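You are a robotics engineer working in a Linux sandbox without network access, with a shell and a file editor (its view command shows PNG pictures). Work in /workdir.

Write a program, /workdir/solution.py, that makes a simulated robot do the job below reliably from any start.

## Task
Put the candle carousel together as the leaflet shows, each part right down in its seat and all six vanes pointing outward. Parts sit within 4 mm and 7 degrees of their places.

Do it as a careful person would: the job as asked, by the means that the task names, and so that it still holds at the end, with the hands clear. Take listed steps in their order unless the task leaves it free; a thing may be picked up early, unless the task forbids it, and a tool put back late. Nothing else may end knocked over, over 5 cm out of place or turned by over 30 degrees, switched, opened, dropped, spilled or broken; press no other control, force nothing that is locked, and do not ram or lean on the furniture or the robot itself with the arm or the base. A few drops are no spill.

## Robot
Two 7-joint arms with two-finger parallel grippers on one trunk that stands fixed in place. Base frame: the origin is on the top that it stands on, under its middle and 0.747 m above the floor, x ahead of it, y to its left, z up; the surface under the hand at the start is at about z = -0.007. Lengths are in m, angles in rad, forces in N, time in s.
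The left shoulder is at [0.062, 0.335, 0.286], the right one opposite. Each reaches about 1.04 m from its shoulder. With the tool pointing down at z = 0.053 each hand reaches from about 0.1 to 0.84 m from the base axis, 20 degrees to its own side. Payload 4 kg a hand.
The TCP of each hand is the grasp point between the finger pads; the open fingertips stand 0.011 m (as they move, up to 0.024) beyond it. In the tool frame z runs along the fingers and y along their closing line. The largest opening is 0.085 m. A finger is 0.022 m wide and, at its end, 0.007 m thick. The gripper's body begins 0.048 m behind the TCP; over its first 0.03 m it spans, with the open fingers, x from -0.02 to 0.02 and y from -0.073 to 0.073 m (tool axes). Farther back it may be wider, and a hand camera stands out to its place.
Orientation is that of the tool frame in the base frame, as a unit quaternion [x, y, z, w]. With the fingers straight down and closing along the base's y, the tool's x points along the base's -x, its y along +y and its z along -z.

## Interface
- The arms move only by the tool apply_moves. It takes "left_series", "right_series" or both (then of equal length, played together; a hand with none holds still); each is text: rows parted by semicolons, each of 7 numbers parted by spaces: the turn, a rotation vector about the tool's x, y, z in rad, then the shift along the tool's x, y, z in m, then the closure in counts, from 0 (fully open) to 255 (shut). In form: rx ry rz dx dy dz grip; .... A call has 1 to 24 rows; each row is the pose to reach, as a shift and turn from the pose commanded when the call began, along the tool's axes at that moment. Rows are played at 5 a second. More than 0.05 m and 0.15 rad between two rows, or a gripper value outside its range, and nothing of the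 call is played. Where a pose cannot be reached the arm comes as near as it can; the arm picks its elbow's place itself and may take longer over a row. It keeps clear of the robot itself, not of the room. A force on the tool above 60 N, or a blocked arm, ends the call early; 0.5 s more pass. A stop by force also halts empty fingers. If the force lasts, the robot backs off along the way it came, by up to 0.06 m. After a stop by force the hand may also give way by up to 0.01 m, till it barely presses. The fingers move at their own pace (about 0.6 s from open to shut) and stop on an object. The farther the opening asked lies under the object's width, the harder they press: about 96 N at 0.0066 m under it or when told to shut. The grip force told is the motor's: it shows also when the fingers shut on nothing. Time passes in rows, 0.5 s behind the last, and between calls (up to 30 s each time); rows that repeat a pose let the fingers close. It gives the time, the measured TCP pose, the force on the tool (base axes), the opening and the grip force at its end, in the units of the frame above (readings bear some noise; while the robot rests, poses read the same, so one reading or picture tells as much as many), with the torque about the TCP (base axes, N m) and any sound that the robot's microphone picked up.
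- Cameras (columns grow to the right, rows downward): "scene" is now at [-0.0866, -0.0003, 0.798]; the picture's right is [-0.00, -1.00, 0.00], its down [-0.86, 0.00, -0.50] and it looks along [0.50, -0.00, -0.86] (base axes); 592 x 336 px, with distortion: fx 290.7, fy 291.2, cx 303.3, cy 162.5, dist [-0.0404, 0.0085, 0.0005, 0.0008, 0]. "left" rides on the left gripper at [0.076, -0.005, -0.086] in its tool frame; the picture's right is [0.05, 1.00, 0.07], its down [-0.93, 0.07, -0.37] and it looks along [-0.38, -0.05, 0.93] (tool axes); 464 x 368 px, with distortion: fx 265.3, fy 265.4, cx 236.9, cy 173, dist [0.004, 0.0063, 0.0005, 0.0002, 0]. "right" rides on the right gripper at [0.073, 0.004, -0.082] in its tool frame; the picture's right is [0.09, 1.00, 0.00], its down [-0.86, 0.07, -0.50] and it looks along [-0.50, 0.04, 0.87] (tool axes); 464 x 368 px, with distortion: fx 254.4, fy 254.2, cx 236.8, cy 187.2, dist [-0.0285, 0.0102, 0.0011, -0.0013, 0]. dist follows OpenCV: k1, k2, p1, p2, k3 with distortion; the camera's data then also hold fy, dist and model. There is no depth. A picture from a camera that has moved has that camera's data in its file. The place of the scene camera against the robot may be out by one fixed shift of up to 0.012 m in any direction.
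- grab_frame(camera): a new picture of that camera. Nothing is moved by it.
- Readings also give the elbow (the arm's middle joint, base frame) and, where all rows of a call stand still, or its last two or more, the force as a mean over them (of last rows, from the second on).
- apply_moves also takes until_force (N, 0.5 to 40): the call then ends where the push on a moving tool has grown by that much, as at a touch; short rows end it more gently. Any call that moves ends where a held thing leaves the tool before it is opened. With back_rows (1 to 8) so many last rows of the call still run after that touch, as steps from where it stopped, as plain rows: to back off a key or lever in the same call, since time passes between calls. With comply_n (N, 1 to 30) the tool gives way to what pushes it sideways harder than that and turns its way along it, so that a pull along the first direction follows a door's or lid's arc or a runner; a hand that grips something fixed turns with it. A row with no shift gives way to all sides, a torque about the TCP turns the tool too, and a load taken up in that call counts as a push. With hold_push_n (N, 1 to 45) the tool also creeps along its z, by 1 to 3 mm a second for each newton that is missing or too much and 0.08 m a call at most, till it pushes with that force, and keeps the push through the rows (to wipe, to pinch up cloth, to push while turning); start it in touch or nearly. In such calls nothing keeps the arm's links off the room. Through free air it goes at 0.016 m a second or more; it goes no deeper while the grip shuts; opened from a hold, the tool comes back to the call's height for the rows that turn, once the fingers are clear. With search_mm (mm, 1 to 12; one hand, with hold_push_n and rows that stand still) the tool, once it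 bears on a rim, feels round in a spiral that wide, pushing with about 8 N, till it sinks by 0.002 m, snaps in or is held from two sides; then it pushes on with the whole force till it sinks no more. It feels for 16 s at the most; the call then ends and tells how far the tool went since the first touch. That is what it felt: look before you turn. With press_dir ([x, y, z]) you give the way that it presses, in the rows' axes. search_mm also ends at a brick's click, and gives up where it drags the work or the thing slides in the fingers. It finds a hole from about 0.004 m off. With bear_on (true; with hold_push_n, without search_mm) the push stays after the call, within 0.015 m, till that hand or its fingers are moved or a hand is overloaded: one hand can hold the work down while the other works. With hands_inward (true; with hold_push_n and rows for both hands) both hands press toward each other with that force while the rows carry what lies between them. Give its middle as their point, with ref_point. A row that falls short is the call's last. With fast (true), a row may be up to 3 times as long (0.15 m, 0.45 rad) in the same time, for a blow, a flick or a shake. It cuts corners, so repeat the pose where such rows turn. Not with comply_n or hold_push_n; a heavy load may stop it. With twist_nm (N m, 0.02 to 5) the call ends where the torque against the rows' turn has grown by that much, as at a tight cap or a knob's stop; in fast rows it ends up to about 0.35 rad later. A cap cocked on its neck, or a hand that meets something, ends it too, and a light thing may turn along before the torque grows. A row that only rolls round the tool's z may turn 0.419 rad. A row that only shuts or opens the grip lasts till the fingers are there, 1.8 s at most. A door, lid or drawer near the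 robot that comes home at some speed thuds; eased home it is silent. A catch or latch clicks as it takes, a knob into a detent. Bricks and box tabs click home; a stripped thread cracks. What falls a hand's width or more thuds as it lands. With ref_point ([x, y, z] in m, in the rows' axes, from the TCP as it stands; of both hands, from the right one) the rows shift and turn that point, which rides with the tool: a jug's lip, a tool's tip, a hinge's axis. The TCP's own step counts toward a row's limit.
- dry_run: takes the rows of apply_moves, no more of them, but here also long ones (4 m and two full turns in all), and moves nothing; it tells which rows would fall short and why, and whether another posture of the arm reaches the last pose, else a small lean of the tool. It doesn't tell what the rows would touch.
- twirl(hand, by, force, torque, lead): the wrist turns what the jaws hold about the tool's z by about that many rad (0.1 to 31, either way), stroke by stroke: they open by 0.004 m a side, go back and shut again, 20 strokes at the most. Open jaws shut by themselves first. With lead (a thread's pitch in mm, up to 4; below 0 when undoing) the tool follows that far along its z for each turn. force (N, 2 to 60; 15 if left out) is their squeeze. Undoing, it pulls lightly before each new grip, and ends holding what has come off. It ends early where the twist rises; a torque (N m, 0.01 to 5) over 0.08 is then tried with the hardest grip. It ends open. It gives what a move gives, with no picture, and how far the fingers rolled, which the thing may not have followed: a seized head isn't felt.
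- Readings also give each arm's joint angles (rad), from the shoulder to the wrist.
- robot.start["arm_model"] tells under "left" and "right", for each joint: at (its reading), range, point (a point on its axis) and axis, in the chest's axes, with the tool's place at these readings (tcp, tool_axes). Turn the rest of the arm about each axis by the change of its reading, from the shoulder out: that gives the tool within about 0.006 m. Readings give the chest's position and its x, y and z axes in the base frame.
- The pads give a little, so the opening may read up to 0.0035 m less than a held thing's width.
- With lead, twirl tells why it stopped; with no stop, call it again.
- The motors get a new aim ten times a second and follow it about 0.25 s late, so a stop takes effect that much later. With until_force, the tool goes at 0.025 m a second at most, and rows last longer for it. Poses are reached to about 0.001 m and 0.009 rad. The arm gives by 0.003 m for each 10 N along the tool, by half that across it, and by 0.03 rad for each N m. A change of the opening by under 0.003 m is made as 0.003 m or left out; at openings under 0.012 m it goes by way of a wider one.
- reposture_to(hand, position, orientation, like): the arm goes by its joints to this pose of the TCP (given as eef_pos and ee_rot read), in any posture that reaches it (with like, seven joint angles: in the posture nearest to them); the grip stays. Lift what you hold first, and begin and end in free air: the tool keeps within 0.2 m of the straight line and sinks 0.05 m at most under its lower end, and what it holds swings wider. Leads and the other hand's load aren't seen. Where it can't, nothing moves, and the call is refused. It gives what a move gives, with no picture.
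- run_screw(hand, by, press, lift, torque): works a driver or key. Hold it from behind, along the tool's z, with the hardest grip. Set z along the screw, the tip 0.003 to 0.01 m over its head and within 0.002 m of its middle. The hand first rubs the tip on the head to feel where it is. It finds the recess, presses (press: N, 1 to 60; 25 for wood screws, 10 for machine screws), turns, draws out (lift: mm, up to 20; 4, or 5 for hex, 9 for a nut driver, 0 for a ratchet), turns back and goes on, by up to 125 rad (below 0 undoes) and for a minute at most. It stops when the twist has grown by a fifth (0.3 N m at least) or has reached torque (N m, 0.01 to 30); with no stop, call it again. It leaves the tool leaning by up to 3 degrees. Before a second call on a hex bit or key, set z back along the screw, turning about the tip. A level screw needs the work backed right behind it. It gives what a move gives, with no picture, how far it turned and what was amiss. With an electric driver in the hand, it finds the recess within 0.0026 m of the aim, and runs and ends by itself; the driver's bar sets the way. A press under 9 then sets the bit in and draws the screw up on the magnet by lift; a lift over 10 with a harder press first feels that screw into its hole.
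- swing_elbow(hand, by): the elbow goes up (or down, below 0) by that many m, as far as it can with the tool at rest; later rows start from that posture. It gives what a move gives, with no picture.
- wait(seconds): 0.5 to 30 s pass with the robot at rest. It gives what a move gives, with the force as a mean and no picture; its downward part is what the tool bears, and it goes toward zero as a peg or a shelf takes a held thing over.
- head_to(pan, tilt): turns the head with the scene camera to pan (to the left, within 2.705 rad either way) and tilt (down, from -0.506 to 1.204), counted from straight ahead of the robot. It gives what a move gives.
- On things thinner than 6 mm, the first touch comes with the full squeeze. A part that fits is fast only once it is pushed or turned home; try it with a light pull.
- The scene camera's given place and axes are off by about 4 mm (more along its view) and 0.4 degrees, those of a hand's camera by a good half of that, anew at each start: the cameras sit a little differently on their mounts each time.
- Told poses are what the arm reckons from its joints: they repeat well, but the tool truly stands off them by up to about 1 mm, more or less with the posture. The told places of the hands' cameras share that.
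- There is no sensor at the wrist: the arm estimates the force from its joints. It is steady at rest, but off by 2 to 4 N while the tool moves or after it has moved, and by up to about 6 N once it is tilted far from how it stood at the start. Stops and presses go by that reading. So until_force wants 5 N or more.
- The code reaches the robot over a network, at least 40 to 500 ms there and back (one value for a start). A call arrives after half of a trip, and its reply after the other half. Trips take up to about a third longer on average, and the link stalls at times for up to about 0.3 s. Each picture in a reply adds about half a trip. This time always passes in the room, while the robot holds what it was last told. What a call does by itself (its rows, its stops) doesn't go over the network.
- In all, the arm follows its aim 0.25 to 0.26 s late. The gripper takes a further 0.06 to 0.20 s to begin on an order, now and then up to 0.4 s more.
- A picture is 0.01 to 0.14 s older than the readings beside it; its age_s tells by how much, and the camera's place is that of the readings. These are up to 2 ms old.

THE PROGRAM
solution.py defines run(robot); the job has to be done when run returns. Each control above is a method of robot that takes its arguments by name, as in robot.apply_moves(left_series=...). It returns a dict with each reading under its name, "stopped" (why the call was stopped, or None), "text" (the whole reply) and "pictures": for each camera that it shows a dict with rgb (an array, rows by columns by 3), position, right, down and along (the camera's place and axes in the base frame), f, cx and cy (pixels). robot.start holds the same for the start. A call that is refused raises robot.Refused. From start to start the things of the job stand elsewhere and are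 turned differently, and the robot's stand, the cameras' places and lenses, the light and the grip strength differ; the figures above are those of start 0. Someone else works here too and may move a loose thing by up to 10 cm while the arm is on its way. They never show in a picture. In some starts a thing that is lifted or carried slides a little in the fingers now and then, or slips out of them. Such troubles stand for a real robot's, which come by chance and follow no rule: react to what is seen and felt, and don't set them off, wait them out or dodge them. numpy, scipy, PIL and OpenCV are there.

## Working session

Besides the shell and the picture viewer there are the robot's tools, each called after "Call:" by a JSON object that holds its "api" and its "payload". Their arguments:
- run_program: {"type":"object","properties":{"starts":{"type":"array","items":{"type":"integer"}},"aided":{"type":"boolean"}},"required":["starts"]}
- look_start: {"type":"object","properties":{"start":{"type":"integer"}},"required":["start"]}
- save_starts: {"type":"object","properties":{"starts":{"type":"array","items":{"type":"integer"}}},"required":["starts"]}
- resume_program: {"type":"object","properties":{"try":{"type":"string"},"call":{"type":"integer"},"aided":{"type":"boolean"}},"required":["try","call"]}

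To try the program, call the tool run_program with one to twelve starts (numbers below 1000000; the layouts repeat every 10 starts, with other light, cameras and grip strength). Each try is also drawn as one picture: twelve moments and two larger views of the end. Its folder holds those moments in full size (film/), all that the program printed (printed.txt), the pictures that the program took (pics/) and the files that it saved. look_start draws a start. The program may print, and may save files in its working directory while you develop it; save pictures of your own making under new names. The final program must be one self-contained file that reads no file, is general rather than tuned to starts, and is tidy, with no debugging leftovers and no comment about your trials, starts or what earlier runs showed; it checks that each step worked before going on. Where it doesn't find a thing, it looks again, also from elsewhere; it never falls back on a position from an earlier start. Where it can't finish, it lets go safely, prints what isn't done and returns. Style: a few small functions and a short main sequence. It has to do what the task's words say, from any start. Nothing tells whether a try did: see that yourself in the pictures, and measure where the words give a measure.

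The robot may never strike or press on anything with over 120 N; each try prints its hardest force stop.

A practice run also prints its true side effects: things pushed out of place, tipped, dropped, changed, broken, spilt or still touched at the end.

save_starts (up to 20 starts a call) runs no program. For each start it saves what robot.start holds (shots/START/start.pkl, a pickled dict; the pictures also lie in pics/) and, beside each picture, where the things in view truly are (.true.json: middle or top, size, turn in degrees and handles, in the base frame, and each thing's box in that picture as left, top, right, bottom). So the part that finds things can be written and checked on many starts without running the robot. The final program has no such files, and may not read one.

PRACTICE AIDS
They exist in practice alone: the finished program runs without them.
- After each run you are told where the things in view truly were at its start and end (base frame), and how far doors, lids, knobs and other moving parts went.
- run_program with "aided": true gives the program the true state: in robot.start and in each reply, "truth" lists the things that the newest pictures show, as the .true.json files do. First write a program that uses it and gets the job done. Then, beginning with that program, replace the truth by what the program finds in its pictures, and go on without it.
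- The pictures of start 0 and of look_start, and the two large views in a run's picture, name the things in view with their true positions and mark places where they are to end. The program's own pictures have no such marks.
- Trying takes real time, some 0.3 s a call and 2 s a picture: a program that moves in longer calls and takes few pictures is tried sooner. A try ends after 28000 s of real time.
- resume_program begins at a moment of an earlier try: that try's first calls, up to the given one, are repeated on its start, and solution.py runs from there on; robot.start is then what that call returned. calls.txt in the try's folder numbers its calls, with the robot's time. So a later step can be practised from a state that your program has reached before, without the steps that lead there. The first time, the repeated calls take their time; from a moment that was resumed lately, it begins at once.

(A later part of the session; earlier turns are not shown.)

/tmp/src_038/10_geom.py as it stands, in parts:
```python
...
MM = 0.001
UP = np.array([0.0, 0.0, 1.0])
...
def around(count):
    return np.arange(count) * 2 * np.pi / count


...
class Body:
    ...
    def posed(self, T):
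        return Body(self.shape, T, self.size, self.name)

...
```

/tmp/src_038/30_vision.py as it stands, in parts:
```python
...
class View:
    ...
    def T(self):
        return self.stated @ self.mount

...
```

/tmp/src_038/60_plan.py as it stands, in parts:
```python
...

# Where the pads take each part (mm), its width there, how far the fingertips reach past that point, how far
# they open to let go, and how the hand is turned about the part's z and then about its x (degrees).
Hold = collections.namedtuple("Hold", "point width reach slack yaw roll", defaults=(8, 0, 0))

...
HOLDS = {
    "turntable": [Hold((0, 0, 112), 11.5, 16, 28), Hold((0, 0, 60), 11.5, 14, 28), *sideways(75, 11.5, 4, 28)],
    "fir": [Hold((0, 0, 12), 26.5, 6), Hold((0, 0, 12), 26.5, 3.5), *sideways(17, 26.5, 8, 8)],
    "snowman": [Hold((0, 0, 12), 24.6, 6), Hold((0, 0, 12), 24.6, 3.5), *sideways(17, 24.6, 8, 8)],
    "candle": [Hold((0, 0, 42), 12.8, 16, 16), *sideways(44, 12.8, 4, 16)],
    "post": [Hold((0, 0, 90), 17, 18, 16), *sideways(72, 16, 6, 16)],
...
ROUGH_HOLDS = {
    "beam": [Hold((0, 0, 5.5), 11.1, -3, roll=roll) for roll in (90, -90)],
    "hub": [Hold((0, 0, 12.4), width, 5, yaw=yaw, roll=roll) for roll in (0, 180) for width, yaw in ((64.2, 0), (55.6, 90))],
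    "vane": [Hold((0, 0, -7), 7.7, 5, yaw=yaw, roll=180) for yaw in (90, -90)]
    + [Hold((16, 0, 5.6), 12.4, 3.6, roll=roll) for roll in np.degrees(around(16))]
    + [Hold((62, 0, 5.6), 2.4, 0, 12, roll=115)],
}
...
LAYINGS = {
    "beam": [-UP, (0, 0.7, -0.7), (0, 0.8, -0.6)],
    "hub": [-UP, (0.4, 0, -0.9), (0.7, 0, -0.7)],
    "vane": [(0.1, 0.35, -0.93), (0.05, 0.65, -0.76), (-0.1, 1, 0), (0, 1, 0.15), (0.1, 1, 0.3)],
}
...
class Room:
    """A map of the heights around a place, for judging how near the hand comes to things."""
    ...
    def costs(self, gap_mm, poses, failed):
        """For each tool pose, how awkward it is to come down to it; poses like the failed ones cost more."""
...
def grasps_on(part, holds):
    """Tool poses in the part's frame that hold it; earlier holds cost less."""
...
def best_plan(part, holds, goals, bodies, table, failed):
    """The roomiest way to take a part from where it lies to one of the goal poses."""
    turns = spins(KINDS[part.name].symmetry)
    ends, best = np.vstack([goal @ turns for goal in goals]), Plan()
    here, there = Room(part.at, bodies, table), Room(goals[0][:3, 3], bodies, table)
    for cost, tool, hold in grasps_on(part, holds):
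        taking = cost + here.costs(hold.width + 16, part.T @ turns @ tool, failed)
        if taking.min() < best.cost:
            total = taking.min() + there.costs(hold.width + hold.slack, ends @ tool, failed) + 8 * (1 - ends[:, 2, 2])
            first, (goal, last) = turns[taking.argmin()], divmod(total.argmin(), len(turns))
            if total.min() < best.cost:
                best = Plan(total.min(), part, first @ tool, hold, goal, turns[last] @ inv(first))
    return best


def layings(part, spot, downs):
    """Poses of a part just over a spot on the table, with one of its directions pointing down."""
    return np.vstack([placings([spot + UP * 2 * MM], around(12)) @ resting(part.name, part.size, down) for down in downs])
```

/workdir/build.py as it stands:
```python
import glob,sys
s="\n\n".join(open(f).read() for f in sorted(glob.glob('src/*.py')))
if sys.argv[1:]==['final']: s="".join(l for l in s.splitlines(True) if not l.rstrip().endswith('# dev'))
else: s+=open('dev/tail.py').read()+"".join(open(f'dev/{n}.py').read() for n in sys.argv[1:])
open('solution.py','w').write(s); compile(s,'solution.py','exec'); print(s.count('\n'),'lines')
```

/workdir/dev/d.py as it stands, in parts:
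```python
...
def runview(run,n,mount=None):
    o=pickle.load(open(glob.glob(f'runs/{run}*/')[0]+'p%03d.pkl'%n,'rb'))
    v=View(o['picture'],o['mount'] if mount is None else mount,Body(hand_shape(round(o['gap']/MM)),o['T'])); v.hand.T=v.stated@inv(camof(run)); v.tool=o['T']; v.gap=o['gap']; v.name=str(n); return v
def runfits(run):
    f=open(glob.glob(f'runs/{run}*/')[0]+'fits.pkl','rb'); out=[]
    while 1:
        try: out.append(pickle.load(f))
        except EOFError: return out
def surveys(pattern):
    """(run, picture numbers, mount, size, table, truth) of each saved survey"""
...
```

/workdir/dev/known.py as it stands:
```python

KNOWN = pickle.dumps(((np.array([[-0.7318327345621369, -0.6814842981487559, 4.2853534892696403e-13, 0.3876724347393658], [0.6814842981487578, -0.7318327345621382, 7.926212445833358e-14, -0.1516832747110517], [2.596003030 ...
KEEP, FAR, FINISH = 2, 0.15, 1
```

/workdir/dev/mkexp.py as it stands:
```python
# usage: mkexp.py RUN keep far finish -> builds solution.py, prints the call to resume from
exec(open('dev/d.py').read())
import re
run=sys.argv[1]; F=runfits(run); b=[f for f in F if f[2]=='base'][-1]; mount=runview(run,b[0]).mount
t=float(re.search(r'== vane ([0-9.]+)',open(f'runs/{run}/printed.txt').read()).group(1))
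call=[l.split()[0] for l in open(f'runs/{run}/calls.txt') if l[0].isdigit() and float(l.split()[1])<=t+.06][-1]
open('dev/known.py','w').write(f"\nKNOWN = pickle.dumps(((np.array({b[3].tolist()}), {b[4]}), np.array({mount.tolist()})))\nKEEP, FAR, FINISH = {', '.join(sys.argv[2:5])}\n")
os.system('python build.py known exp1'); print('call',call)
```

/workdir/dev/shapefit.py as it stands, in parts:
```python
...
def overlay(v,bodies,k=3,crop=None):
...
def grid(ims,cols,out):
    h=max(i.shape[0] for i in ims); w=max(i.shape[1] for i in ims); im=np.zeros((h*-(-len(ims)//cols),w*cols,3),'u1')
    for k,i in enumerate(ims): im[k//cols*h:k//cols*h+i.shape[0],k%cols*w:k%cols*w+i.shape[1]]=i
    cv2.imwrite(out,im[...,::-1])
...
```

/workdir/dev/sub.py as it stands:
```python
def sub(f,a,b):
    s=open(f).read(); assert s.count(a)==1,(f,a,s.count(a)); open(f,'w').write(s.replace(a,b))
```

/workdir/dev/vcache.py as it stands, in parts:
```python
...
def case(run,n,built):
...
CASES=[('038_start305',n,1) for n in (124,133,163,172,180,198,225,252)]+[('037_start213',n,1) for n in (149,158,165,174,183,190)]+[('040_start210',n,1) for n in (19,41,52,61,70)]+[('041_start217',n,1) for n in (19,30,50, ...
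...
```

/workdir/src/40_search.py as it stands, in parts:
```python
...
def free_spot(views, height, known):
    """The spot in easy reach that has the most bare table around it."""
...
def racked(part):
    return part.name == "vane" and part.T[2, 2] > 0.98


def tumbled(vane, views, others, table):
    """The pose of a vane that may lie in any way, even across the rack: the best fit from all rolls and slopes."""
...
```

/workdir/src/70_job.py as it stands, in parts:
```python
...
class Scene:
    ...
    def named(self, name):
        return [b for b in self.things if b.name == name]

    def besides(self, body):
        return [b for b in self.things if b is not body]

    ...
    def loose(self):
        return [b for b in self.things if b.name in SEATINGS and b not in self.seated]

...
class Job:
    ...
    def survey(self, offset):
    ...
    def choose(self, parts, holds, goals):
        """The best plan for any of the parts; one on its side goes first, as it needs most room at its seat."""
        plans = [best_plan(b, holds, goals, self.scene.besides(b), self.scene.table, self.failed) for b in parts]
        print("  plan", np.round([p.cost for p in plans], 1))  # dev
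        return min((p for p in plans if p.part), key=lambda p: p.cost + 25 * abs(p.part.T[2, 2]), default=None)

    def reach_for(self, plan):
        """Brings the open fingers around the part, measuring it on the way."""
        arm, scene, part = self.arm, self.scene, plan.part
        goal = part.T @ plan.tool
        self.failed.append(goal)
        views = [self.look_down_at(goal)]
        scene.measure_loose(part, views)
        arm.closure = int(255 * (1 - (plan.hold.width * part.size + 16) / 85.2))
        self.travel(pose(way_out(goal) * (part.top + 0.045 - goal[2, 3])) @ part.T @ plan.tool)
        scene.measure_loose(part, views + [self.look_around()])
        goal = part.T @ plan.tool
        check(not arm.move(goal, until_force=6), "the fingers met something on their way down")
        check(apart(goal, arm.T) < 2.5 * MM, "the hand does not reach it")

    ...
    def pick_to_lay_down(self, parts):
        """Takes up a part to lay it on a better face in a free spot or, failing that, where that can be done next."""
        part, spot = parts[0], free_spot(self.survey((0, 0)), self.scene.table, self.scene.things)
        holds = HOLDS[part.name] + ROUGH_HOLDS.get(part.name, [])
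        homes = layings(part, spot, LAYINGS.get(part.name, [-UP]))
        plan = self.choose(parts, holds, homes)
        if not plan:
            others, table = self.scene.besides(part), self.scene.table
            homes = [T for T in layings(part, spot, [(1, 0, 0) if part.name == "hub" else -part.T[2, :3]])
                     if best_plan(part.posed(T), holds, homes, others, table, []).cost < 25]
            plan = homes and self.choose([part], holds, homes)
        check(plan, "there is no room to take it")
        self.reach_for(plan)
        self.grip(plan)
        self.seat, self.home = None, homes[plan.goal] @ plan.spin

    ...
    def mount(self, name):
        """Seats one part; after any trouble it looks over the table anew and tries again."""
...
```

```bash
cd /workdir && grep -v '^\s*$' runs/042_start210/printed.txt | grep -E '^(tumbled|INJ|T |==|vane:|Stopped|  plan|  gap|found rack|Trace)' | cut -c1-130 | awk '/INJ/{n++} n>=3' | grep -v 'tumbled.* 1\.[012][0-9]* .*-1\. *\]' | head -130
```

```text
INJECTED
found rack [ 573. -349.   -7.][0.73 0.52]0
tumbled [ 536. -223.    8.] 1.01 [ 536. -223.    9.] [ 0.09 -0.43  0.9 ]
tumbled [ 651. -301.    9.] 1.18 [ 650. -297.   17.] [ 0.17 -0.4   0.9 ]
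tumbled [ 490. -425.    9.] 1.23 [ 492. -421.   18.] [ 0.19 -0.42  0.89]
  plan [0.3]
  gap 0.0091 0.0092 Hold(point=(13, 0, 5.6), width=9.6, reach=3.6, slack=8, yaw=0, roll=0)
INJECTED
found rack [ 573. -349.   -7.][0.75 0.56]0
tumbled [ 536. -223.    7.] 1.01 [ 536. -223.    7.] [ 0.08 -0.44  0.9 ]
tumbled [ 637. -344.    7.] 1.0 [ 637. -344.    7.] [ 0.08 -0.42  0.9 ]
tumbled [ 490. -425.    9.] 1.12 [ 493. -421.   19.] [ 0.19 -0.42  0.89]
tumbled [ 652. -301.    9.] 1.2 [ 650. -296.   18.] [ 0.18 -0.45  0.87]
== vane 1064.6
vane: none is found
== vane 1064.6
found rack [ 573. -349.   -7.][0.74 0.55]0
tumbled [ 536. -223.    7.] 1.01 [ 536. -223.    8.] [ 0.08 -0.43  0.9 ]
tumbled [ 637. -343.    7.] 1.02 [ 637. -343.    7.] [ 0.08 -0.42  0.91]
tumbled [ 490. -425.    9.] 1.21 [ 493. -421.   19.] [ 0.19 -0.42  0.88]
tumbled [ 652. -301.    9.] 1.21 [ 650. -296.   18.] [ 0.18 -0.45  0.87]
  plan [40.  40.  40.  40.  40.   0.2]
  gap 0.0091 0.0092 Hold(point=(13, 0, 5.6), width=9.6, reach=3.6, slack=8, yaw=0, roll=0)
== vane 1203.2
  plan [40 40 40 40 40]
  plan [40.  40.  15.9 40.  40. ]
  gap 0.0072 0.0074 Hold(point=(0, 0, -7), width=7.7, reach=5, slack=8, yaw=90, roll=180)
vane: it had to be laid down anew
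== vane 1281.2
found rack [ 572. -348.   -7.][0.77 0.59]0
tumbled [338.  54.   9.] 1.03 [338.  54.   8.] [ 0.19  0.4  -0.9 ]
tumbled [ 536. -223.    7.] 1.01 [ 536. -223.    8.] [ 0.08 -0.42  0.9 ]
tumbled [ 636. -343.    7.] 1.0 [ 636. -343.    6.] [ 0.07 -0.42  0.9 ]
tumbled [ 651. -300.    9.] 1.19 [ 649. -296.   17.] [ 0.18 -0.45  0.87]
tumbled [ 628. -295.   16.] 0.99 [ 628. -295.   15.] [ 0.05  0.04 -1.  ]
  plan [ 1.1 40.  40.  40.  40. ]
  gap 0.0091 0.0092 Hold(point=(13, 0, 5.6), width=9.6, reach=3.6, slack=8, yaw=0, roll=0)
== vane 1403.2
  plan [40 40 40 40]
  plan [40 40 40 40]
  plan [20.2]
  gap 0.0072 0.0074 Hold(point=(0, 0, -7), width=7.7, reach=5, slack=8, yaw=90, roll=180)
vane: it had to be laid down anew
== vane 1486.2
found rack [ 572. -348.   -7.][0.77 0.59]0
tumbled [350.  69.   8.] 1.0 [350.  69.   7.] [ 0.07 -0.43  0.9 ]
tumbled [ 637. -344.    7.] 1.0 [ 637. -344.    7.] [ 0.08 -0.43  0.9 ]
tumbled [ 651. -300.    9.] 1.23 [ 650. -296.   17.] [ 0.19 -0.44  0.88]
  plan [40 40 40 40]
  plan [17.2 40.  40.  40. ]
  gap 0.0072 0.0074 Hold(point=(0, 0, -7), width=7.7, reach=5, slack=8, yaw=-90, roll=180)
vane: it had to be laid down anew
== vane 1621.0
found rack [ 572. -348.   -7.][0.72 0.58]0
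tumbled [ 660. -537.    9.] 1.02 [ 660. -538.    8.] [ 0.18  0.41 -0.89]
tumbled [ 636. -344.    7.] 1.0 [ 636. -343.    7.] [ 0.07 -0.42  0.9 ]
tumbled [ 651. -301.    9.] 1.3 [ 650. -296.   17.] [ 0.18 -0.45  0.88]
  plan [ 3.5 40.  40.  40. ]
  gap 0.0091 0.0092 Hold(point=(13, 0, 5.6), width=9.6, reach=3.6, slack=8, yaw=0, roll=0)
== vane 1724.2
  plan [40 40 40]
  plan [40 40 40]
  plan [40]
vane: there is no room to take it
== vane 1748.6
found rack [ 572. -348.   -7.][0.77 0.59]0
tumbled [ 636. -343.    8.] 1.0 [ 636. -343.    8.] [ 0.08 -0.43  0.9 ]
tumbled [ 651. -301.    9.] 1.23 [ 650. -296.   18.] [ 0.18 -0.44  0.88]
  plan [40 40 40]
  plan [40 40 40]
  plan [40]
vane: there is no room to take it
== vane 1827.7
found rack [ 572. -348.   -7.][0.71 0.58]0
tumbled [ 637. -343.    7.] 1.0 [ 637. -343.    7.] [ 0.08 -0.42  0.9 ]
tumbled [ 651. -300.    9.] 1.27 [ 650. -296.   17.] [ 0.18 -0.45  0.88]
  plan [40 40 40]
  plan [40 40 40]
  plan [40]
vane: there is no room to take it
== vane 1907.8
found rack [ 572. -348.   -7.][0.77 0.6 ]0
tumbled [ 637. -344.    7.] 1.01 [ 637. -344.    7.] [ 0.07 -0.42  0.91]
tumbled [ 651. -301.    9.] 1.25 [ 650. -296.   18.] [ 0.19 -0.44  0.88]
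  plan [40 40 40]
  plan [40 40 40]
  plan [40]
vane: there is no room to take it
== vane 1989.7
found rack [ 572. -348.   -7.][0.76 0.58]0
tumbled [ 637. -343.    7.] 1.02 [ 637. -343.    7.] [ 0.07 -0.43  0.9 ]
tumbled [ 651. -301.    9.] 1.2 [ 650. -296.   17.] [ 0.19 -0.44  0.88]
  plan [40 40 40]
  plan [40 40 40]
  plan [40]
vane: there is no room to take it
== vane 2070.3
found rack [ 572. -348.   -7.][0.74 0.57]0
tumbled [ 637. -343.    7.] 1.0 [ 637. -343.    7.] [ 0.08 -0.43  0.9 ]
tumbled [ 651. -300.    9.] 1.17 [ 650. -296.   17.] [ 0.18 -0.45  0.87]
  plan [40 40 40]
  plan [40 40 40]
  plan [40]
vane: there is no room to take it
== vane 2146.2
found rack [ 572. -348.   -7.][0.77 0.57]0
tumbled [ 637. -344.    7.] 1.0 [ 637. -344.    8.] [ 0.08 -0.43  0.9 ]
tumbled [ 651. -300.    9.] 1.26 [ 650. -296.   18.] [ 0.18 -0.44  0.88]
tumbled [ 629. -295.   16.] 0.99 [ 628. -295.   16.] [ 0.05  0.04 -1.  ]
  plan [40 40 40]
  plan [40 40 40]
  plan [40]
vane: there is no room to take it
== vane 2221.4
found rack [ 572. -348.   -7.][0.71 0.59]0
tumbled [ 637. -344.    7.] 1.0 [ 636. -343.    7.] [ 0.08 -0.43  0.9 ]
tumbled [ 651. -301.    9.] 1.31 [ 650. -296.   17.] [ 0.18 -0.45  0.88]
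tumbled [ 628. -295.   16.] 0.99 [ 628. -295.   16.] [ 0.05  0.04 -1.  ]
  plan [40 40 40]
  plan [40 40 40]
  plan [40]
vane: there is no room to take it
== vane 2297.6
found rack [ 572. -348.   -7.][0.79 0.59]0
tumbled [ 637. -344.    7.] 1.01 [ 637. -344.    7.] [ 0.08 -0.42  0.9 ]
tumbled [ 651. -301.    9.] 1.22 [ 650. -296.   18.] [ 0.19 -0.44  0.88]
  plan [40 40 40]
  plan [40 40 40]
  plan [40]
vane: there is no room to take it
```

```bash
cd /workdir && export OMP_NUM_THREADS=1 OPENBLAS_NUM_THREADS=1; echo 037_start210 > runs/042_start210/from; cat > /tmp/v4.py <<'E'
exec(open('dev/vcache.py').read())
S=surveys('042'); print([s[1][0] for s in S]); n=S[-8][1][0]
scene,views=case('042_start210',n,1)
for p in scene.loose(): p.T=tumbled(p,views,scene.besides(p),scene.table)
L=scene.loose(); vs=sorted(views,key=lambda v:np.linalg.norm(v.eye-L[0].middle))[:3]
grid([overlay(v,L+scene.named('rack'),4,(560,560)) for v in vs],3,'v/s.png'); print(n)
E
python /tmp/v4.py
```

```text
[1, 8, 19, 30, 41, 52, 59, 74, 84, 98, 108, 115, 125, 139, 146, 153, 160, 167, 174, 181, 188, 195, 202, 209, 216, 223, 230, 237, 244, 251, 258, 265, 272, 279, 286, 293]
found leaflet [ 409. -490.   -9.][0.55 0.12]0
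found vane [ 637. -344.    7.][0.68 0.68]155 [ 651. -301.    9.][0.71 0.53]27 [ 628. -295.   16.][0.65 0.55]3
found vane
found rack [ 572. -348.   -7.][0.79 0.59]0
tumbled [ 637. -344.    7.] 1.01 [ 637. -344.    7.] [ 0.08 -0.42  0.9 ]
tumbled [ 651. -301.    9.] 1.2 [ 650. -296.   18.] [ 0.19 -0.44  0.88]
tumbled [ 628. -295.   16.] 1.08 [ 628. -295.   15.] [ 0.04  0.06 -1.  ]
244
```

View /workdir/v/s.png

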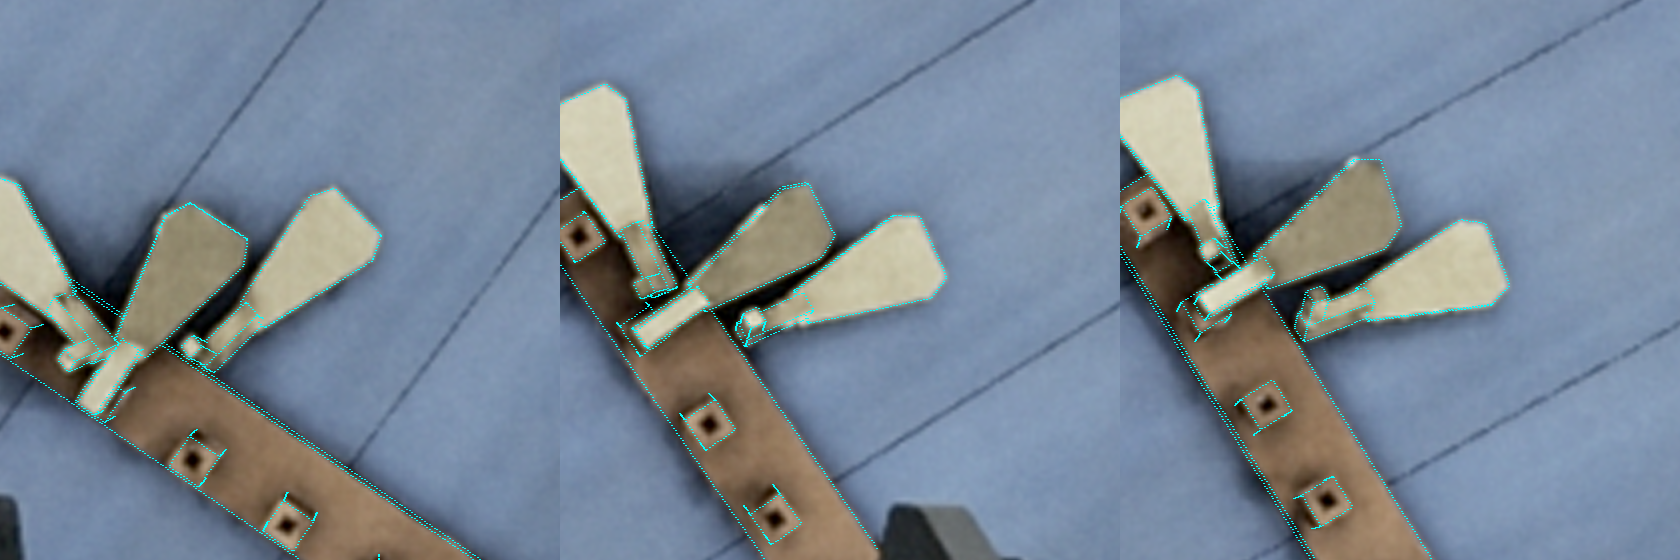

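```bash
cd /workdir && export OMP_NUM_THREADS=1 OPENBLAS_NUM_THREADS=1; cat > /tmp/v5.py <<'E'
exec(open('dev/vcache.py').read())
import io
def taking(part,holds,bodies,table,extra):
    here=Room(part.at,bodies,table); out={}
    for cost,tool,hold in grasps_on(part,holds):
        c=cost+here.costs(hold.width+extra,(part.T@tool)[None],[])[0]
        k=(hold.point[0],round(hold.roll)); out[k]=min(out.get(k,99),round(c))
    return {k:v for k,v in out.items() if v<35}
for c in [('042_start210',244,1),CASES[0],CASES[2],CASES[8],CASES[16],CASES[20],CASES[23]][int(sys.argv[1])::2]:
    with contextlib.redirect_stdout(io.StringIO()):
        scene,views=case(*c)
        for p in scene.loose(): p.T=tumbled(p,views,scene.besides(p),scene.table)
    print(c)
    for p in scene.loose():
        if racked(p) and taking(p,HOLDS['vane'],scene.besides(p),scene.table,16): continue
        H=HOLDS['vane']+ROUGH_HOLDS['vane']; alone=[b for b in scene.things if b not in scene.loose()]
        print('  ',(p.at/MM).round(),(-p.T[2,:3]).round(2)); 
        for nm,B,e in (('all16',scene.besides(p),16),('all7',scene.besides(p),7),('alone16',alone,16),('alone7',alone,7)): print('       ',nm,taking(p,H,B,scene.table,e))
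E
(python /tmp/v5.py 0 > /tmp/o0 2>&1 & python /tmp/v5.py 1 > /tmp/o1 2>&1; wait); cat /tmp/o0 /tmp/o1 | cut -c1-150
```

```text
('042_start210', 244, 1)
   [ 637. -344.    7.] [ 0.08 -0.42  0.9 ]
        all16 {}
        all7 {}
        alone16 {(0, 180): 4, (16, 202): 5}
        alone7 {(0, 180): 4, (16, 202): 5}
   [ 650. -296.   18.] [ 0.19 -0.44  0.88]
        all16 {}
        all7 {(16, 180): 11}
        alone16 {(0, 180): 4, (16, 180): 11}
        alone7 {(0, 180): 4, (16, 180): 11}
   [ 628. -295.   16.] [ 0.05  0.   -1.  ]
        all16 {}
        all7 {}
        alone16 {(13, 0): 0, (16, 0): 4, (16, 315): 11, (16, 338): 7, (16, 22): 6, (16, 45): 11}
        alone7 {(13, 0): 0, (16, 0): 4, (16, 338): 6, (16, 22): 6}
('038_start305', 163, 1)
   [ 636. -303.    7.] [-0.14 -0.14  0.98]
        all16 {(0, 180): 4, (16, 180): 4, (16, 202): 7}
        all7 {(0, 180): 4, (16, 158): 5, (16, 180): 4, (16, 202): 6}
        alone16 {(0, 180): 4, (16, 180): 4, (16, 202): 7}
        alone7 {(0, 180): 4, (16, 158): 5, (16, 180): 4, (16, 202): 6}
('040_start210', 52, 1)
   [ 553. -155.    7.] [ 0.19  0.41 -0.89]
        all16 {(13, 0): 1, (16, 0): 5, (16, 22): 4, (16, 45): 4}
        all7 {(13, 0): 1, (16, 0): 5, (16, 22): 4, (16, 45): 4}
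        alone16 {(13, 0): 1, (16, 0): 5, (16, 22): 4, (16, 45): 4}
        alone7 {(13, 0): 1, (16, 0): 5, (16, 22): 4, (16, 45): 4}
   [ 548. -243.    8.] [ 0.09 -0.45  0.89]
        all16 {(0, 180): 4}
        all7 {(0, 180): 4}
        alone16 {(0, 180): 4, (16, 202): 5}
        alone7 {(0, 180): 4, (16, 202): 5}
   [ 460. -495.    8.] [ 0.09 -0.44  0.9 ]
        all16 {(0, 180): 7, (16, 202): 11}
        all7 {(0, 180): 7, (16, 202): 9}
        alone16 {(0, 180): 7, (16, 202): 11}
        alone7 {(0, 180): 7, (16, 202): 9}
   [ 592. -333.   16.] [ 0.05  0.   -1.  ]
        all16 {}
        all7 {}
        alone16 {(13, 0): 0, (16, 0): 4, (16, 315): 11, (16, 338): 5, (16, 22): 6, (16, 45): 13}
        alone7 {(13, 0): 0, (16, 0): 4, (16, 338): 5, (16, 22): 6}
   [ 574. -263.    2.] [-0.22 -0.92  0.34]
        all16 {(24, -90): 10, (16, 247): 5}
        all7 {(24, -90): 7, (16, 247): 5, (16, 270): 12}
        alone16 {(24, -90): 4, (0, 180): 4, (16, 247): 4, (16, 270): 6}
        alone7 {(24, -90): 4, (0, 180): 4, (16, 247): 4, (16, 270): 6}
('041_start217', 72, 1)
   [ 515. -262.    8.] [ 0.18  0.44 -0.88]
        all16 {(13, 0): 1, (16, 0): 5, (16, 22): 9, (16, 45): 6, (16, 68): 5}
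        all7 {(13, 0): 1, (16, 0): 5, (16, 22): 9, (16, 45): 6, (16, 68): 5}
        alone16 {(13, 0): 1, (16, 0): 5, (16, 22): 9, (16, 45): 6, (16, 68): 5}
        alone7 {(13, 0): 1, (16, 0): 5, (16, 22): 9, (16, 45): 6, (16, 68): 5}
   [ 515. -400.   18.] [ 0.16 -0.37  0.92]
        all16 {(0, 180): 4}
        all7 {(0, 180): 4}
        alone16 {(0, 180): 4}
        alone7 {(0, 180): 4}
   [ 601. -279.   17.] [ 0.12 -0.37  0.92]
        all16 {(0, 180): 5}
        all7 {(0, 180): 5}
        alone16 {(0, 180): 4, (16, 180): 7}
        alone7 {(0, 180): 4, (16, 180): 7}
('038_start305', 124, 1)
   [ 633. -300.   12.] [-0.06 -0.04  1.  ]
        all16 {(0, 180): 4, (16, 202): 10}
        all7 {(0, 180): 4, (16, 180): 5, (16, 202): 6}
        alone16 {(0, 180): 4, (16, 158): 6, (16, 180): 4, (16, 202): 10}
        alone7 {(0, 180): 4, (16, 158): 6, (16, 180): 4, (16, 202): 5}
('037_start213', 149, 1)
   [ 588. -247.   24.] [ 0.19 -0.44  0.88]
        all16 {(0, 180): 4}
        all7 {(0, 180): 4}
        alone16 {(0, 180): 4}
        alone7 {(0, 180): 4}
('041_start217', 30, 1)
   [ 602. -279.   17.] [ 0.12 -0.36  0.92]
        all16 {(0, 180): 5}
        all7 {(0, 180): 5}
        alone16 {(0, 180): 4, (16, 180): 10}
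        alone7 {(0, 180): 4, (16, 180): 10}
   [ 519. -430.   30.] [ 0.35  0.01 -0.94]
        all16 {(13, 0): 0, (16, 0): 4, (16, 22): 8, (16, 315): 5, (16, 338): 5}
        all7 {(13, 0): 0, (16, 0): 4, (16, 22): 8, (16, 315): 5, (16, 338): 5}
        alone16 {(13, 0): 0, (16, 0): 4, (16, 22): 8, (16, 315): 5, (16, 338): 5}
        alone7 {(13, 0): 0, (16, 0): 4, (16, 22): 8, (16, 315): 5, (16, 338): 5}
```

```bash
cd /workdir && export OMP_NUM_THREADS=1 OPENBLAS_NUM_THREADS=1; python - <<'E'
exec(open('dev/sub.py').read())
sub('src/60_plan.py','''# Where the pads take each part (mm), its width there, how far the fingertips reach past that point, how far
# they open to let go, and how the hand is turned about the part's z and then about its x (degrees).
Hold = collections.namedtuple("Hold", "point width reach slack yaw roll", defaults=(8, 0, 0))''','''# Where the pads take each part (mm), its width there, how far the fingertips reach past that point, how far they open
# to let go, how the hand is turned about the part's z and then about its x (degrees), and how far they open to take it.
Hold = collections.namedtuple("Hold", "point width reach slack yaw roll gape", defaults=(8, 0, 0, 16))''')
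sub('src/60_plan.py','''    + [Hold((16, 0, 5.6), 12.4, 3.6, roll=roll) for roll in np.degrees(around(16))]
''','''    + [Hold((16, 0, 5.6), 12.4, 3.6, roll=roll, gape=8) for roll in np.degrees(around(16))]
    + [Hold((45, 0, 5.6), 29, 2.5, roll=roll, gape=10) for roll in (25, 205)]
''')
sub('src/60_plan.py','here.costs(hold.width + 16,','here.costs(hold.width + hold.gape,')
sub('src/70_job.py','(plan.hold.width * part.size + 16)','(plan.hold.width * part.size + plan.hold.gape)')
sub('src/70_job.py','''        part, spot = parts[0], free_spot(self.survey((0, 0)), self.scene.table, self.scene.things)
        holds = HOLDS[part.name] + ROUGH_HOLDS.get(part.name, [])
        homes = layings(part, spot, LAYINGS.get(part.name, [-UP]))
        plan = self.choose(parts, holds, homes)
        if not plan:
            others, table = self.scene.besides(part), self.scene.table
            homes = [T for T in layings(part, spot, [(1, 0, 0) if part.name == "hub" else -part.T[2, :3]])
                     if best_plan(part.posed(T), holds, homes, others, table, []).cost < 25]
            plan = homes and self.choose([part], holds, homes)
''','''        scene, name = self.scene, parts[0].name
        spot, holds = free_spot(self.survey((0, 0)), scene.table, scene.things), HOLDS[name] + ROUGH_HOLDS.get(name, [])
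        homes = better = layings(parts[0], spot, LAYINGS.get(name, [-UP]))
        plan = self.choose(parts, holds, homes)
        for part in parts:
            if not plan:
                homes = [T for T in layings(part, spot, [(1, 0, 0) if name == "hub" else -part.T[2, :3]])
                         if best_plan(part.posed(T), holds, better, scene.besides(part), scene.table, []).cost < 25]
                plan = homes and self.choose([part], holds, homes)
''')
E
sed -i 's/hold.width+extra/hold.width+hold.gape/; s/,(.all7.*alone,7)):/,):/' /tmp/v5.py; (python /tmp/v5.py 0 > /tmp/o0 2>&1 & python /tmp/v5.py 1 > /tmp/o1 2>&1; wait); cat /tmp/o0 /tmp/o1 | cut -c1-130 | grep -v '^   \['; python dev/mkexp.py 037_start210 6 0 1; awk '$2>1720 && $2<1730' runs/042_start210/calls.txt | cut -c1-60
```

```text
('042_start210', 244, 1)
        all16 {}
        all16 {(16, 180): 11}
        all16 {}
('038_start305', 163, 1)
        all16 {(0, 180): 4, (16, 158): 5, (16, 180): 4, (16, 202): 6}
('040_start210', 52, 1)
        all16 {(13, 0): 1, (16, 0): 5, (45, 25): 4, (16, 22): 4, (16, 45): 4}
        all16 {(0, 180): 4}
        all16 {(0, 180): 7, (45, 205): 7, (16, 202): 9}
        all16 {(45, 25): 12}
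        all16 {(24, -90): 10, (16, 247): 5, (16, 270): 12}
('041_start217', 72, 1)
        all16 {(13, 0): 1, (16, 0): 5, (16, 22): 9, (16, 45): 6, (16, 68): 5, (45, 25): 13}
        all16 {(0, 180): 4}
        all16 {(0, 180): 5}
('038_start305', 124, 1)
        all16 {(0, 180): 4, (16, 180): 6, (16, 202): 6}
('037_start213', 149, 1)
        all16 {(0, 180): 4}
('041_start217', 30, 1)
        all16 {(0, 180): 5}
        all16 {(13, 0): 0, (16, 0): 4, (16, 22): 8, (16, 315): 5, (16, 338): 5, (45, 25): 11}
1486 lines
call 299
692 1720.9 s apply_moves
693 1722.6 s apply_moves
694 1724.2 s reposture_to
695 1724.7 s grab_frame
696 1726.7 s apply_moves
697 1727.8 s apply_moves
```

Call:
{"api": "resume_program", "payload": {"try": "042_start210", "call": 693}}

```text
start 210: the program ran to its end; ended at 2569 s after 334 calls; force stops 0; side effects: none; picture: runs/043_start210/film.png
truly, at the start (base frame, m): carousel base middle [0.391, -0.154, 0.013], turned 137.0 degrees; turntable middle [0.209, -0.06, 0.066], turned 142.0 degrees; toy fir middle [0.165, 0.245, 0.021], turned 160.0 degrees; toy snowman middle [0.337, 0.068, 0.02], turned -177.0 degrees; turned post middle [0.417, 0.069, 0.055], turned 99.0 degrees; turned post middle [0.374, 0.015, 0.055], turned 115.0 degrees; cross beam middle [0.555, -0.102, -0.002], turned 142.0 degrees; small candle middle [0.259, 0.102, 0.025], turned 96.0 degrees; small candle middle [0.361, 0.183, 0.025], turned 116.0 degrees; small candle middle [0.375, 0.125, 0.025], turned 95.0 degrees; small candle middle [0.316, 0.167, 0.025], turned 140.0 degrees; vane hub middle [0.484, -0.326, 0.005], turned -156.0 degrees; vane middle [0.698, -0.294, 0.013], turned -46.0 degrees; vane middle [0.661, -0.33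, 0.013], turned -46.0 degrees; vane middle [0.623, -0.366, 0.013], turned -46.0 degrees; vane middle [0.586, -0.401, 0.013], turned -46.0 degrees
truly, at the end (base frame, m): carousel base middle [0.387, -0.156, 0.013], turned 133.0 degrees; turntable middle [0.387, -0.156, 0.085], turned 104.0 degrees; toy snowman middle [0.357, -0.163, 0.047], turned 149.0 degrees; turned post middle [0.338, -0.103, 0.071], turned 58.0 degrees; turned post middle [0.436, -0.209, 0.071], turned 70.0 degrees; cross beam middle [0.387, -0.156, 0.124], turned 133.0 degrees; small candle middle [0.365, -0.227, 0.044], turned -25.0 degrees; small candle middle [0.459, -0.14, 0.044], turned 142.0 degrees; small candle middle [0.408, -0.085, 0.044], turned -29.0 degrees; small candle middle [0.315, -0.172, 0.044], turned 47.0 degrees; vane hub middle [0.387, -0.156, 0.153], turned -123.0 degrees; vane middle [0.422, -0.102, 0.162], turned 57.0 degrees; vane middle [0.358, -0.098, 0.164], turned 117.0 degrees; vane middle [0.417, -0.213, 0.164], turned -63.0 degrees; vane middle [0.323, -0.153, 0.165], turned 177.0 degrees; vane middle [0.452, -0.159, 0.162], turned -3.0 degrees
```

```bash
cd /workdir && grep -v '^\s*$' runs/043_start210/printed.txt | grep -E '^(INJ|T |==|vane:|Stopped|  plan|  gap|seats|Trace|  PUSH)' | cut -c1-130 | head -90
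```

```text
seats vane 0.71 2 [-0.41 -0.52  0.61]
== vane 1778.8
vane: none is found
== vane 1778.8
seats vane 0.64 1 [-0.63  0.1   0.85]
== vane 1833.1
  plan [40 40 40]
  plan [40 40 40]
  plan [40]
  plan [26.2]
  gap 0.0091 0.0119 Hold(point=(16, 0, 5.6), width=12.4, reach=3.6, slack=8, yaw=0, roll=np.float64(180.0), gape=8)
vane: it had to be laid down anew
== vane 1959.1
seats vane 0.61 4 [ 0.53 -0.02  0.97]
== vane 1983.2
  plan [40.  40.   3.1]
  gap 0.0091 0.0092 Hold(point=(13, 0, 5.6), width=9.6, reach=3.6, slack=8, yaw=0, roll=0, gape=16)
  PUSH vane 0 [1.5 0.3 1.2]
== vane 2066.2
  plan [40 40]
  plan [40.  19.3]
  gap 0.0072 0.0074 Hold(point=(0, 0, -7), width=7.7, reach=5, slack=8, yaw=-90, roll=180, gape=16)
vane: it had to be laid down anew
== vane 2153.3
seats vane 0.13 3 [ 0.18 -0.25 -0.17]
  plan [ 3.4 40. ]
  gap 0.0091 0.0092 Hold(point=(13, 0, 5.6), width=9.6, reach=3.6, slack=8, yaw=0, roll=0, gape=16)
  PUSH vane 0 [ 0.8 -0.2 -0.1]
== vane 2251.3
  plan [40]
  plan [40]
  plan [19.4]
  gap 0.0285 0.0279 Hold(point=(45, 0, 5.6), width=29, reach=2.5, slack=8, yaw=0, roll=205, gape=10)
vane: it had to be laid down anew
== vane 2325.5
seats vane 0.09 5 [0.39 0.24 1.15]
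  plan [40]
  plan [17.3]
  gap 0.0072 0.0074 Hold(point=(0, 0, -7), width=7.7, reach=5, slack=8, yaw=-90, roll=180, gape=16)
vane: it had to be laid down anew
== vane 2445.9
seats vane 0.05 5 [ 0.6  -0.16 -1.16]
  plan [3.5]
  gap 0.0091 0.0092 Hold(point=(13, 0, 5.6), width=9.6, reach=3.6, slack=8, yaw=0, roll=0, gape=16)
  PUSH vane 0 [0.3 0.4 0.7]
```

```bash
cd /workdir && export OMP_NUM_THREADS=1 OPENBLAS_NUM_THREADS=1; python - <<'E'
exec(open('dev/d.py').read())
run='038_start305'; F=runfits(run); b=[f for f in F if f[2]=='base'][-1]; mount=runview(run,b[0]).mount
open('dev/known.py','w').write(f"\nKNOWN = pickle.dumps(((np.array({b[3].tolist()}), {b[4]}), np.array({mount.tolist()})))\nKEEP, FAR, FINISH = 6,0,1\n")
os.system('python build.py known exp1')
E
ls runs/038_start305/pics/*_right.png | sed -n 122,127p; grep -n grab_frame runs/038_start305/calls.txt | sed -n 122,125p
```

```text
1486 lines
runs/038_start305/pics/462_right.png
runs/038_start305/pics/465_right.png
runs/038_start305/pics/467_right.png
runs/038_start305/pics/474_right.png
runs/038_start305/pics/476_right.png
runs/038_start305/pics/478_right.png
421:421 887.3 s grab_frame
423:423 890.7 s grab_frame
429:429 904.4 s grab_frame
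431:431 907.2 s grab_frame
```

Call:
{"api": "resume_program", "payload": {"try": "038_start305", "call": 429}}

```text
start 305: the program ran to its end; ended at 1599 s after 307 calls; force stops 0; side effects: none; picture: runs/044_start305/film.png
truly, at the start (base frame, m): carousel base middle [0.34, -0.17, 0.013], turned 118.0 degrees; turntable middle [0.137, -0.064, 0.069], turned -52.0 degrees; toy fir middle [0.059, 0.078, 0.022], turned 149.0 degrees; toy snowman middle [0.129, 0.077, 0.021], turned 95.0 degrees; turned post middle [0.288, 0.035, 0.058], turned 159.0 degrees; turned post middle [0.207, 0.071, 0.058], turned 160.0 degrees; cross beam middle [0.432, -0.01, -0.002], turned -37.0 degrees; small candle middle [0.337, 0.062, 0.026], turned 162.0 degrees; small candle middle [0.263, 0.004, 0.026], turned 104.0 degrees; small candle middle [0.265, 0.066, 0.026], turned 173.0 degrees; small candle middle [0.254, 0.155, 0.026], turned 131.0 degrees; vane hub middle [0.598, -0.117, 0.005], turned -99.0 degrees; vane middle [0.764, -0.234, -0.001], turned -20.0 degrees; vane middle [0.663, -0.244, 0.014], turned -40.0 degrees; vane middle [0.628, -0.286, 0.014], turned -40.0 degrees; vane middle [0.593, -0.329, 0.014], turned -40.0 degrees
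truly, at the end (base frame, m): carousel base middle [0.34, -0.171, 0.013], turned 118.0 degrees; turntable middle [0.34, -0.171, 0.09], turned 1.0 degrees; toy fir middle [0.339, -0.139, 0.051], turned 176.0 degrees; toy snowman middle [0.34, -0.203, 0.049], turned -51.0 degrees; turned post middle [0.303, -0.103, 0.075], turned 161.0 degrees; turned post middle [0.376, -0.238, 0.075], turned 93.0 degrees; cross beam middle [0.34, -0.17, 0.131], turned 118.0 degrees; small candle middle [0.381, -0.104, 0.046], turned 145.0 degrees; small candle middle [0.261, -0.168, 0.046], turned -79.0 degrees; small candle middle [0.298, -0.237, 0.046], turned 46.0 degrees; small candle middle [0.418, -0.173, 0.046], turned 113.0 degrees; vane hub middle [0.34, -0.17, 0.162], turned -55.0 degrees; vane middle [0.379, -0.227, 0.174], turned -55.0 degrees; vane middle [0.272, -0.176, 0.174], turned -175.0 degrees; vane middle [0.31, -0.232, 0.175], turned -115.0 degrees; vane middle [0.408, -0.165, 0.173], turned 5.0 degrees
```

```bash
cd /workdir && cat > dev/X.sh <<'E'
grep -v '^\s*$' runs/$1*/printed.txt | grep -E '^(INJ|T |[a-z]*:|Stopped|  plan|  gap|Trace|  PUSH|.*Error)' | grep -v 'none is found' | sed 's/Hold(point=//; s/, width.*yaw//; s/np.float64//; s/, gape.*//' | cut -c1-90 | tr '\n' '|' | sed 's/  */ /g'; echo
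E
bash dev/X.sh 044; python dev/mkexp.py 037_start217 3 0.12 1
```

```text
 plan [40. 0.3]| gap 0.01 0.0098 (13, 0, 5.6)=0, roll=0| PUSH vane 0 [-0.2 -0.1 28.7]| PUSH vane 1 [ 0.6 -1.7 28.8]| PUSH vane 2 [-0.7 1.3 28.7]| PUSH vane 3 [ 0.4 -1.9 28.5]| PUSH vane 4 [-1.2 1.9 28.6]| PUSH vane 5 [ 0.7 0.6 28.7]| PUSH vane 6 [-0.4 -0.5 28.7]| PUSH vane 0 [ 0.8 1. 23.1]| PUSH vane 1 [ 0.8 -0.8 23.8]| PUSH vane 2 [-1.4 1.4 23.4]| PUSH vane 3 [ 1.9 -2.4 23.9]| PUSH vane 4 [-1.4 1.7 23.3]| PUSH vane 5 [ 0.9 0.9 23.5]| PUSH vane 6 [-0.7 -0.9 23.5]| PUSH vane 0 [ 1.3 -0. 28.9]| PUSH vane 1 [ 0.9 -1.7 28.8]| PUSH vane 2 [-1.2 1.7 28.5]| PUSH vane 3 [ 1.8 -2.8 28.7]| PUSH vane 4 [-1.8 2.4 28.7]| PUSH vane 5 [ 0.7 0.9 28.8]| PUSH vane 6 [-0.8 -1.2 28.7]|vane: it does not go down into its seat| plan [ 0.5 40. ]| gap 0.0096 0.0098 (13, 0, 5.6)=0, roll=0| PUSH vane 0 [ 1.2 0.4 17.1]| PUSH vane 1 [-1.6 -0.3 1.8]| plan [40]| plan [14.1]| gap 0.008 0.0079 (0, 0, -7)=90, roll=180|vane: it had to be laid down anew| plan [40]| plan [4.7]| gap 0.0116 0.0115 (24, 0, 5.6)=0, roll=90|vane: it had to be laid down anew| plan [2.9]| gap 0.01 0.0098 (13, 0, 5.6)=0, roll=0| PUSH vane 0 [0.5 0.1 0.6]|
1486 lines
call 333
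```

Call:
{"api": "resume_program", "payload": {"try": "037_start217", "call": 333}}

```text
start 217: the program crashed; ended at 966 s after 89 calls; force stops 0; side effects: none; picture: runs/045_start217/film.png
truly, at the start (base frame, m): carousel base middle [0.38, -0.15, 0.014], turned 166.0 degrees; turntable middle [0.14, -0.052, 0.069], turned 156.0 degrees; toy fir middle [0.337, 0.19, 0.023], turned -82.0 degrees; toy snowman middle [0.079, 0.129, 0.022], turned -108.0 degrees; turned post middle [0.259, -0.019, 0.057], turned 139.0 degrees; turned post middle [0.286, 0.048, 0.057], turned 155.0 degrees; cross beam middle [0.467, -0.012, 0.0], turned 140.0 degrees; small candle middle [0.359, 0.079, 0.027], turned 121.0 degrees; small candle middle [0.251, 0.082, 0.027], turned 107.0 degrees; small candle middle [0.149, 0.133, 0.027], turned 110.0 degrees; small candle middle [0.211, 0.159, 0.027], turned 151.0 degrees; vane hub middle [0.624, -0.107, 0.006], turned 154.0 degrees; vane middle [0.723, -0.257, 0.015], turned -42.0 degrees; vane middle [0.687, -0.296, 0.015], turned -42.0 degrees; vane middle [0.652, -0.335, 0.015], turned -42.0 degrees; vane middle [0.616, -0.375, 0.015], turned -42.0 degrees
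truly, at the end (base frame, m): carousel base middle [0.375, -0.24, 0.014], turned 166.0 degrees; turntable middle [0.375, -0.24, 0.088], turned -177.0 degrees; toy fir middle [0.373, -0.209, 0.051], turned -4.0 degrees; toy snowman middle [0.376, -0.271, 0.049], turned 41.0 degrees; turned post middle [0.303, -0.222, 0.074], turned 103.0 degrees; turned post middle [0.446, -0.258, 0.074], turned 106.0 degrees; cross beam middle [0.375, -0.24, 0.128], turned 166.0 degrees; small candle middle [0.395, -0.313, 0.046], turned 28.0 degrees; small candle middle [0.322, -0.295, 0.046], turned -19.0 degrees; small candle middle [0.354, -0.168, 0.046], turned -31.0 degrees; small candle middle [0.427, -0.186, 0.046], turned 80.0 degrees; vane hub middle [0.375, -0.24, 0.158], turned 166.0 degrees; vane middle [0.738, -0.225, 0.0], turned -50.0 degrees; vane middle [0.687, -0.296, 0.015], turned -42.0 degrees; vane middle [0.655, -0.329, 0.01], turned -67.0 degrees
   1.8  2.3]   
      mv t=947 [ 408. -411.  374.] e [-0.2 -0.1 -0.1] [-0.1  0.2  0.2] F [-1.0, 0.1, 0.0] gap 85.1 [-0.3 -0.2  0.   1.9 -0.1  1.1  0.2] swing  
      mv t=950 [ 638. -396.  375.] e [-0.1  0.4  0.2] [-0.2 -0.  -0.1] F [-2.1, 0.5, 0.5] gap 85.1 [-0.2  0.4 -0.   1.3 -0.1  1.1  0.1] swing  
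      mv t=953 [ 639. -182.  374.] e [-0.5 -0.3 -0.1] [-0.2 -0.   0.1] F [-2.6, -0.4, -0.4] gap 85.1 [ 0.2  0.4 -0.   1.2 -0.1  1.2  0.2] swing  
      mv t=957 [ 441. -195.  374.] e [ 0.3  0.1 -0.1] [ 0.2  0.  -0.2] F [-1.3, -1.0, 0.7] gap 85.1 [ 0.2 -0.1 -0.1  1.8 -0.1  1.   0.2] swing  
      mv t=960 [392.  29. 374.] e [ 0.2  0.6 -0.7] [-0.1  0.1 -0. ] F [-2.4, -0.3, 0.5] gap 85.1 [ 0.8  0.1 -0.   1.6 -0.1  1.1  0.2] swing  
      mv t=963 [226. 100. 375.] e [-0.1 -0.   0.2] [-0.2 -0.  -0.3] F [-2.7, 0.2, 0.6] gap 85.1 [ 1.1  0.1 -0.1  1.6 -0.1  1.1  0.2] swing  
      mv t=966 [ 197. -136.  374.] e [ 0.1 -0.4 -0.2] [-0.1 -0.1  0. ] F [-1.8, -0.5, 0.5] gap 85.1 [ 0.8 -0.5 -0.   2.  -0.1  1.2  0.3] swing  
  p36 carrier base q 0.47 0.47 [ 0.1  0.1 -0.2] [-0.  0. -0.]
  p36 carrier hub q 0.66 0.66 [-0.1 -0.1 -0.1] [-0.1  0.1 -0.1]
seats vane 0.1 2 [-0.08 -0.63  0.33]
found leaflet [ 392. -426.   -7.][0.58 0.15]0
found vane [ 710. -189.   10.][0.77 0.61]27 [ 549. -382.   17.][0.76 0.54]3 [ 584. -342.   17.][0.75 0.55]3 [ 513. -421.   17.][0.74 0.51]3 [ 655. -264.   17.][0.7  0.55]3 [ 635. -287.   10.][0.62 0.52]27
found rack [ 601. -322.   -7.][0.75 0.5 ]0
tumbled [ 710. -189.   10.] 1.07 [ 711. -189.    9.] [ 0.19  0.39 -0.9 ]
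tumbled [ 549. -382.   17.] 1.09 [ 548. -382.   17.] [ 0.04  0.05 -1.  ]
tumbled [ 584. -342.   17.] 1.02 [ 584. -343.   17.] [ 0.04  0.05 -1.  ]
tumbled [ 513. -421.   17.] 1.16 [ 512. -422.   16.] [ 0.03  0.05 -1.  ]
tumbled [ 655. -264.   17.] 1.09 [ 655. -264.   16.] [ 0.03  0.06 -1.  ]
tumbled [ 635. -287.   10.] 1.32 [ 640. -286.   19.] [ 0.18 -0.41  0.89]
  plan [40]
Traceback (most recent call last):
  File "solution.py", line 1474, in run
    job.reach_for(plan); job.grip(plan)
    ~~~~~~~~~~~~~^^^^^^
  File "solution.py", line 1216, in reach_for
    arm, scene, part = self.arm, self.scene, plan.part
                                             ^^^^^^^^^
AttributeError: 'NoneType' object has no attribute 'part'
```

```bash
cd /workdir && bash dev/X.sh 045; python dev/mkexp.py 037_start219 3 0.12 1
```

```text
 plan [0.3]| gap 0.0096 0.0095 (13, 0, 5.6)=0, roll=0|INJECTED| plan [0.3]| gap 0.0093 0.0095 (13, 0, 5.6)=0, roll=0|INJECTED| plan [40]|Traceback (most recent call last):|AttributeError: 'NoneType' object has no attribute 'part'|
1486 lines
call 299
```

```bash
cd /workdir && sed -i 's/            job.reach_for(plan); job.grip(plan)/            check(plan, "no plan"); job.reach_for(plan); job.grip(plan)/' dev/exp1.py; python dev/mkexp.py 037_start219 3 0.12 1
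```

```text
1486 lines
call 299
```

Call:
{"api": "resume_program", "payload": {"try": "037_start219", "call": 299}}

```text
start 219: the program ran to its end; ended at 2126 s after 705 calls; force stops 0; side effects: cc vane1 on the floor; picture: runs/046_start219/film.png
truly, at the start (base frame, m): carousel base middle [0.429, -0.122, 0.015], turned 156.0 degrees; turntable middle [0.126, -0.087, 0.07], turned 105.0 degrees; toy fir middle [0.392, 0.073, 0.024], turned 45.0 degrees; toy snowman middle [0.427, 0.164, 0.022], turned 35.0 degrees; turned post middle [0.441, 0.1, 0.058], turned 134.0 degrees; turned post middle [0.22, 0.027, 0.058], turned 113.0 degrees; cross beam middle [0.55, 0.02, 0.0], turned 132.0 degrees; small candle middle [0.473, 0.147, 0.028], turned 134.0 degrees; small candle middle [0.29, 0.055, 0.028], turned 130.0 degrees; small candle middle [0.367, 0.213, 0.028], turned 162.0 degrees; small candle middle [0.319, 0.229, 0.028], turned 96.0 degrees; vane hub middle [0.652, -0.087, 0.006], turned -142.0 degrees; vane middle [0.768, -0.213, 0.016], turned -49.0 degrees; vane middle [0.727, -0.248, 0.015], turned -49.0 degrees; vane middle [0.686, -0.283, 0.016], turned -49.0 degrees; vane middle [0.645, -0.318, 0.015], turned -49.0 degrees
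truly, at the end (base frame, m): carousel base middle [0.429, -0.122, 0.015], turned 156.0 degrees; turntable middle [0.429, -0.121, 0.09], turned 136.0 degrees; toy fir middle [0.451, -0.098, 0.052], turned -62.0 degrees; toy snowman middle [0.407, -0.144, 0.05], turned 115.0 degrees; turned post middle [0.497, -0.152, 0.076], turned 114.0 degrees; turned post middle [0.36, -0.09, 0.076], turned 76.0 degrees; cross beam middle [0.429, -0.121, 0.131], turned 156.0 degrees; small candle middle [0.491, -0.077, 0.047], turned 143.0 degrees; small candle middle [0.437, -0.198, 0.047], turned 33.0 degrees; small candle middle [0.421, -0.045, 0.047], turned 148.0 degrees; small candle middle [0.366, -0.167, 0.047], turned -147.0 degrees; vane hub middle [0.429, -0.122, 0.161], turned -115.0 degrees; vane middle [1.228, -0.273, -0.736], turned 161.0 degrees; vane middle [0.4, -0.183, 0.171], turned -115.0 degrees; vane middle [0.362, -0.128, 0.172], turned -175.0 degrees; vane middle [0.467, -0.177, 0.171], turned -55.0 degrees
```

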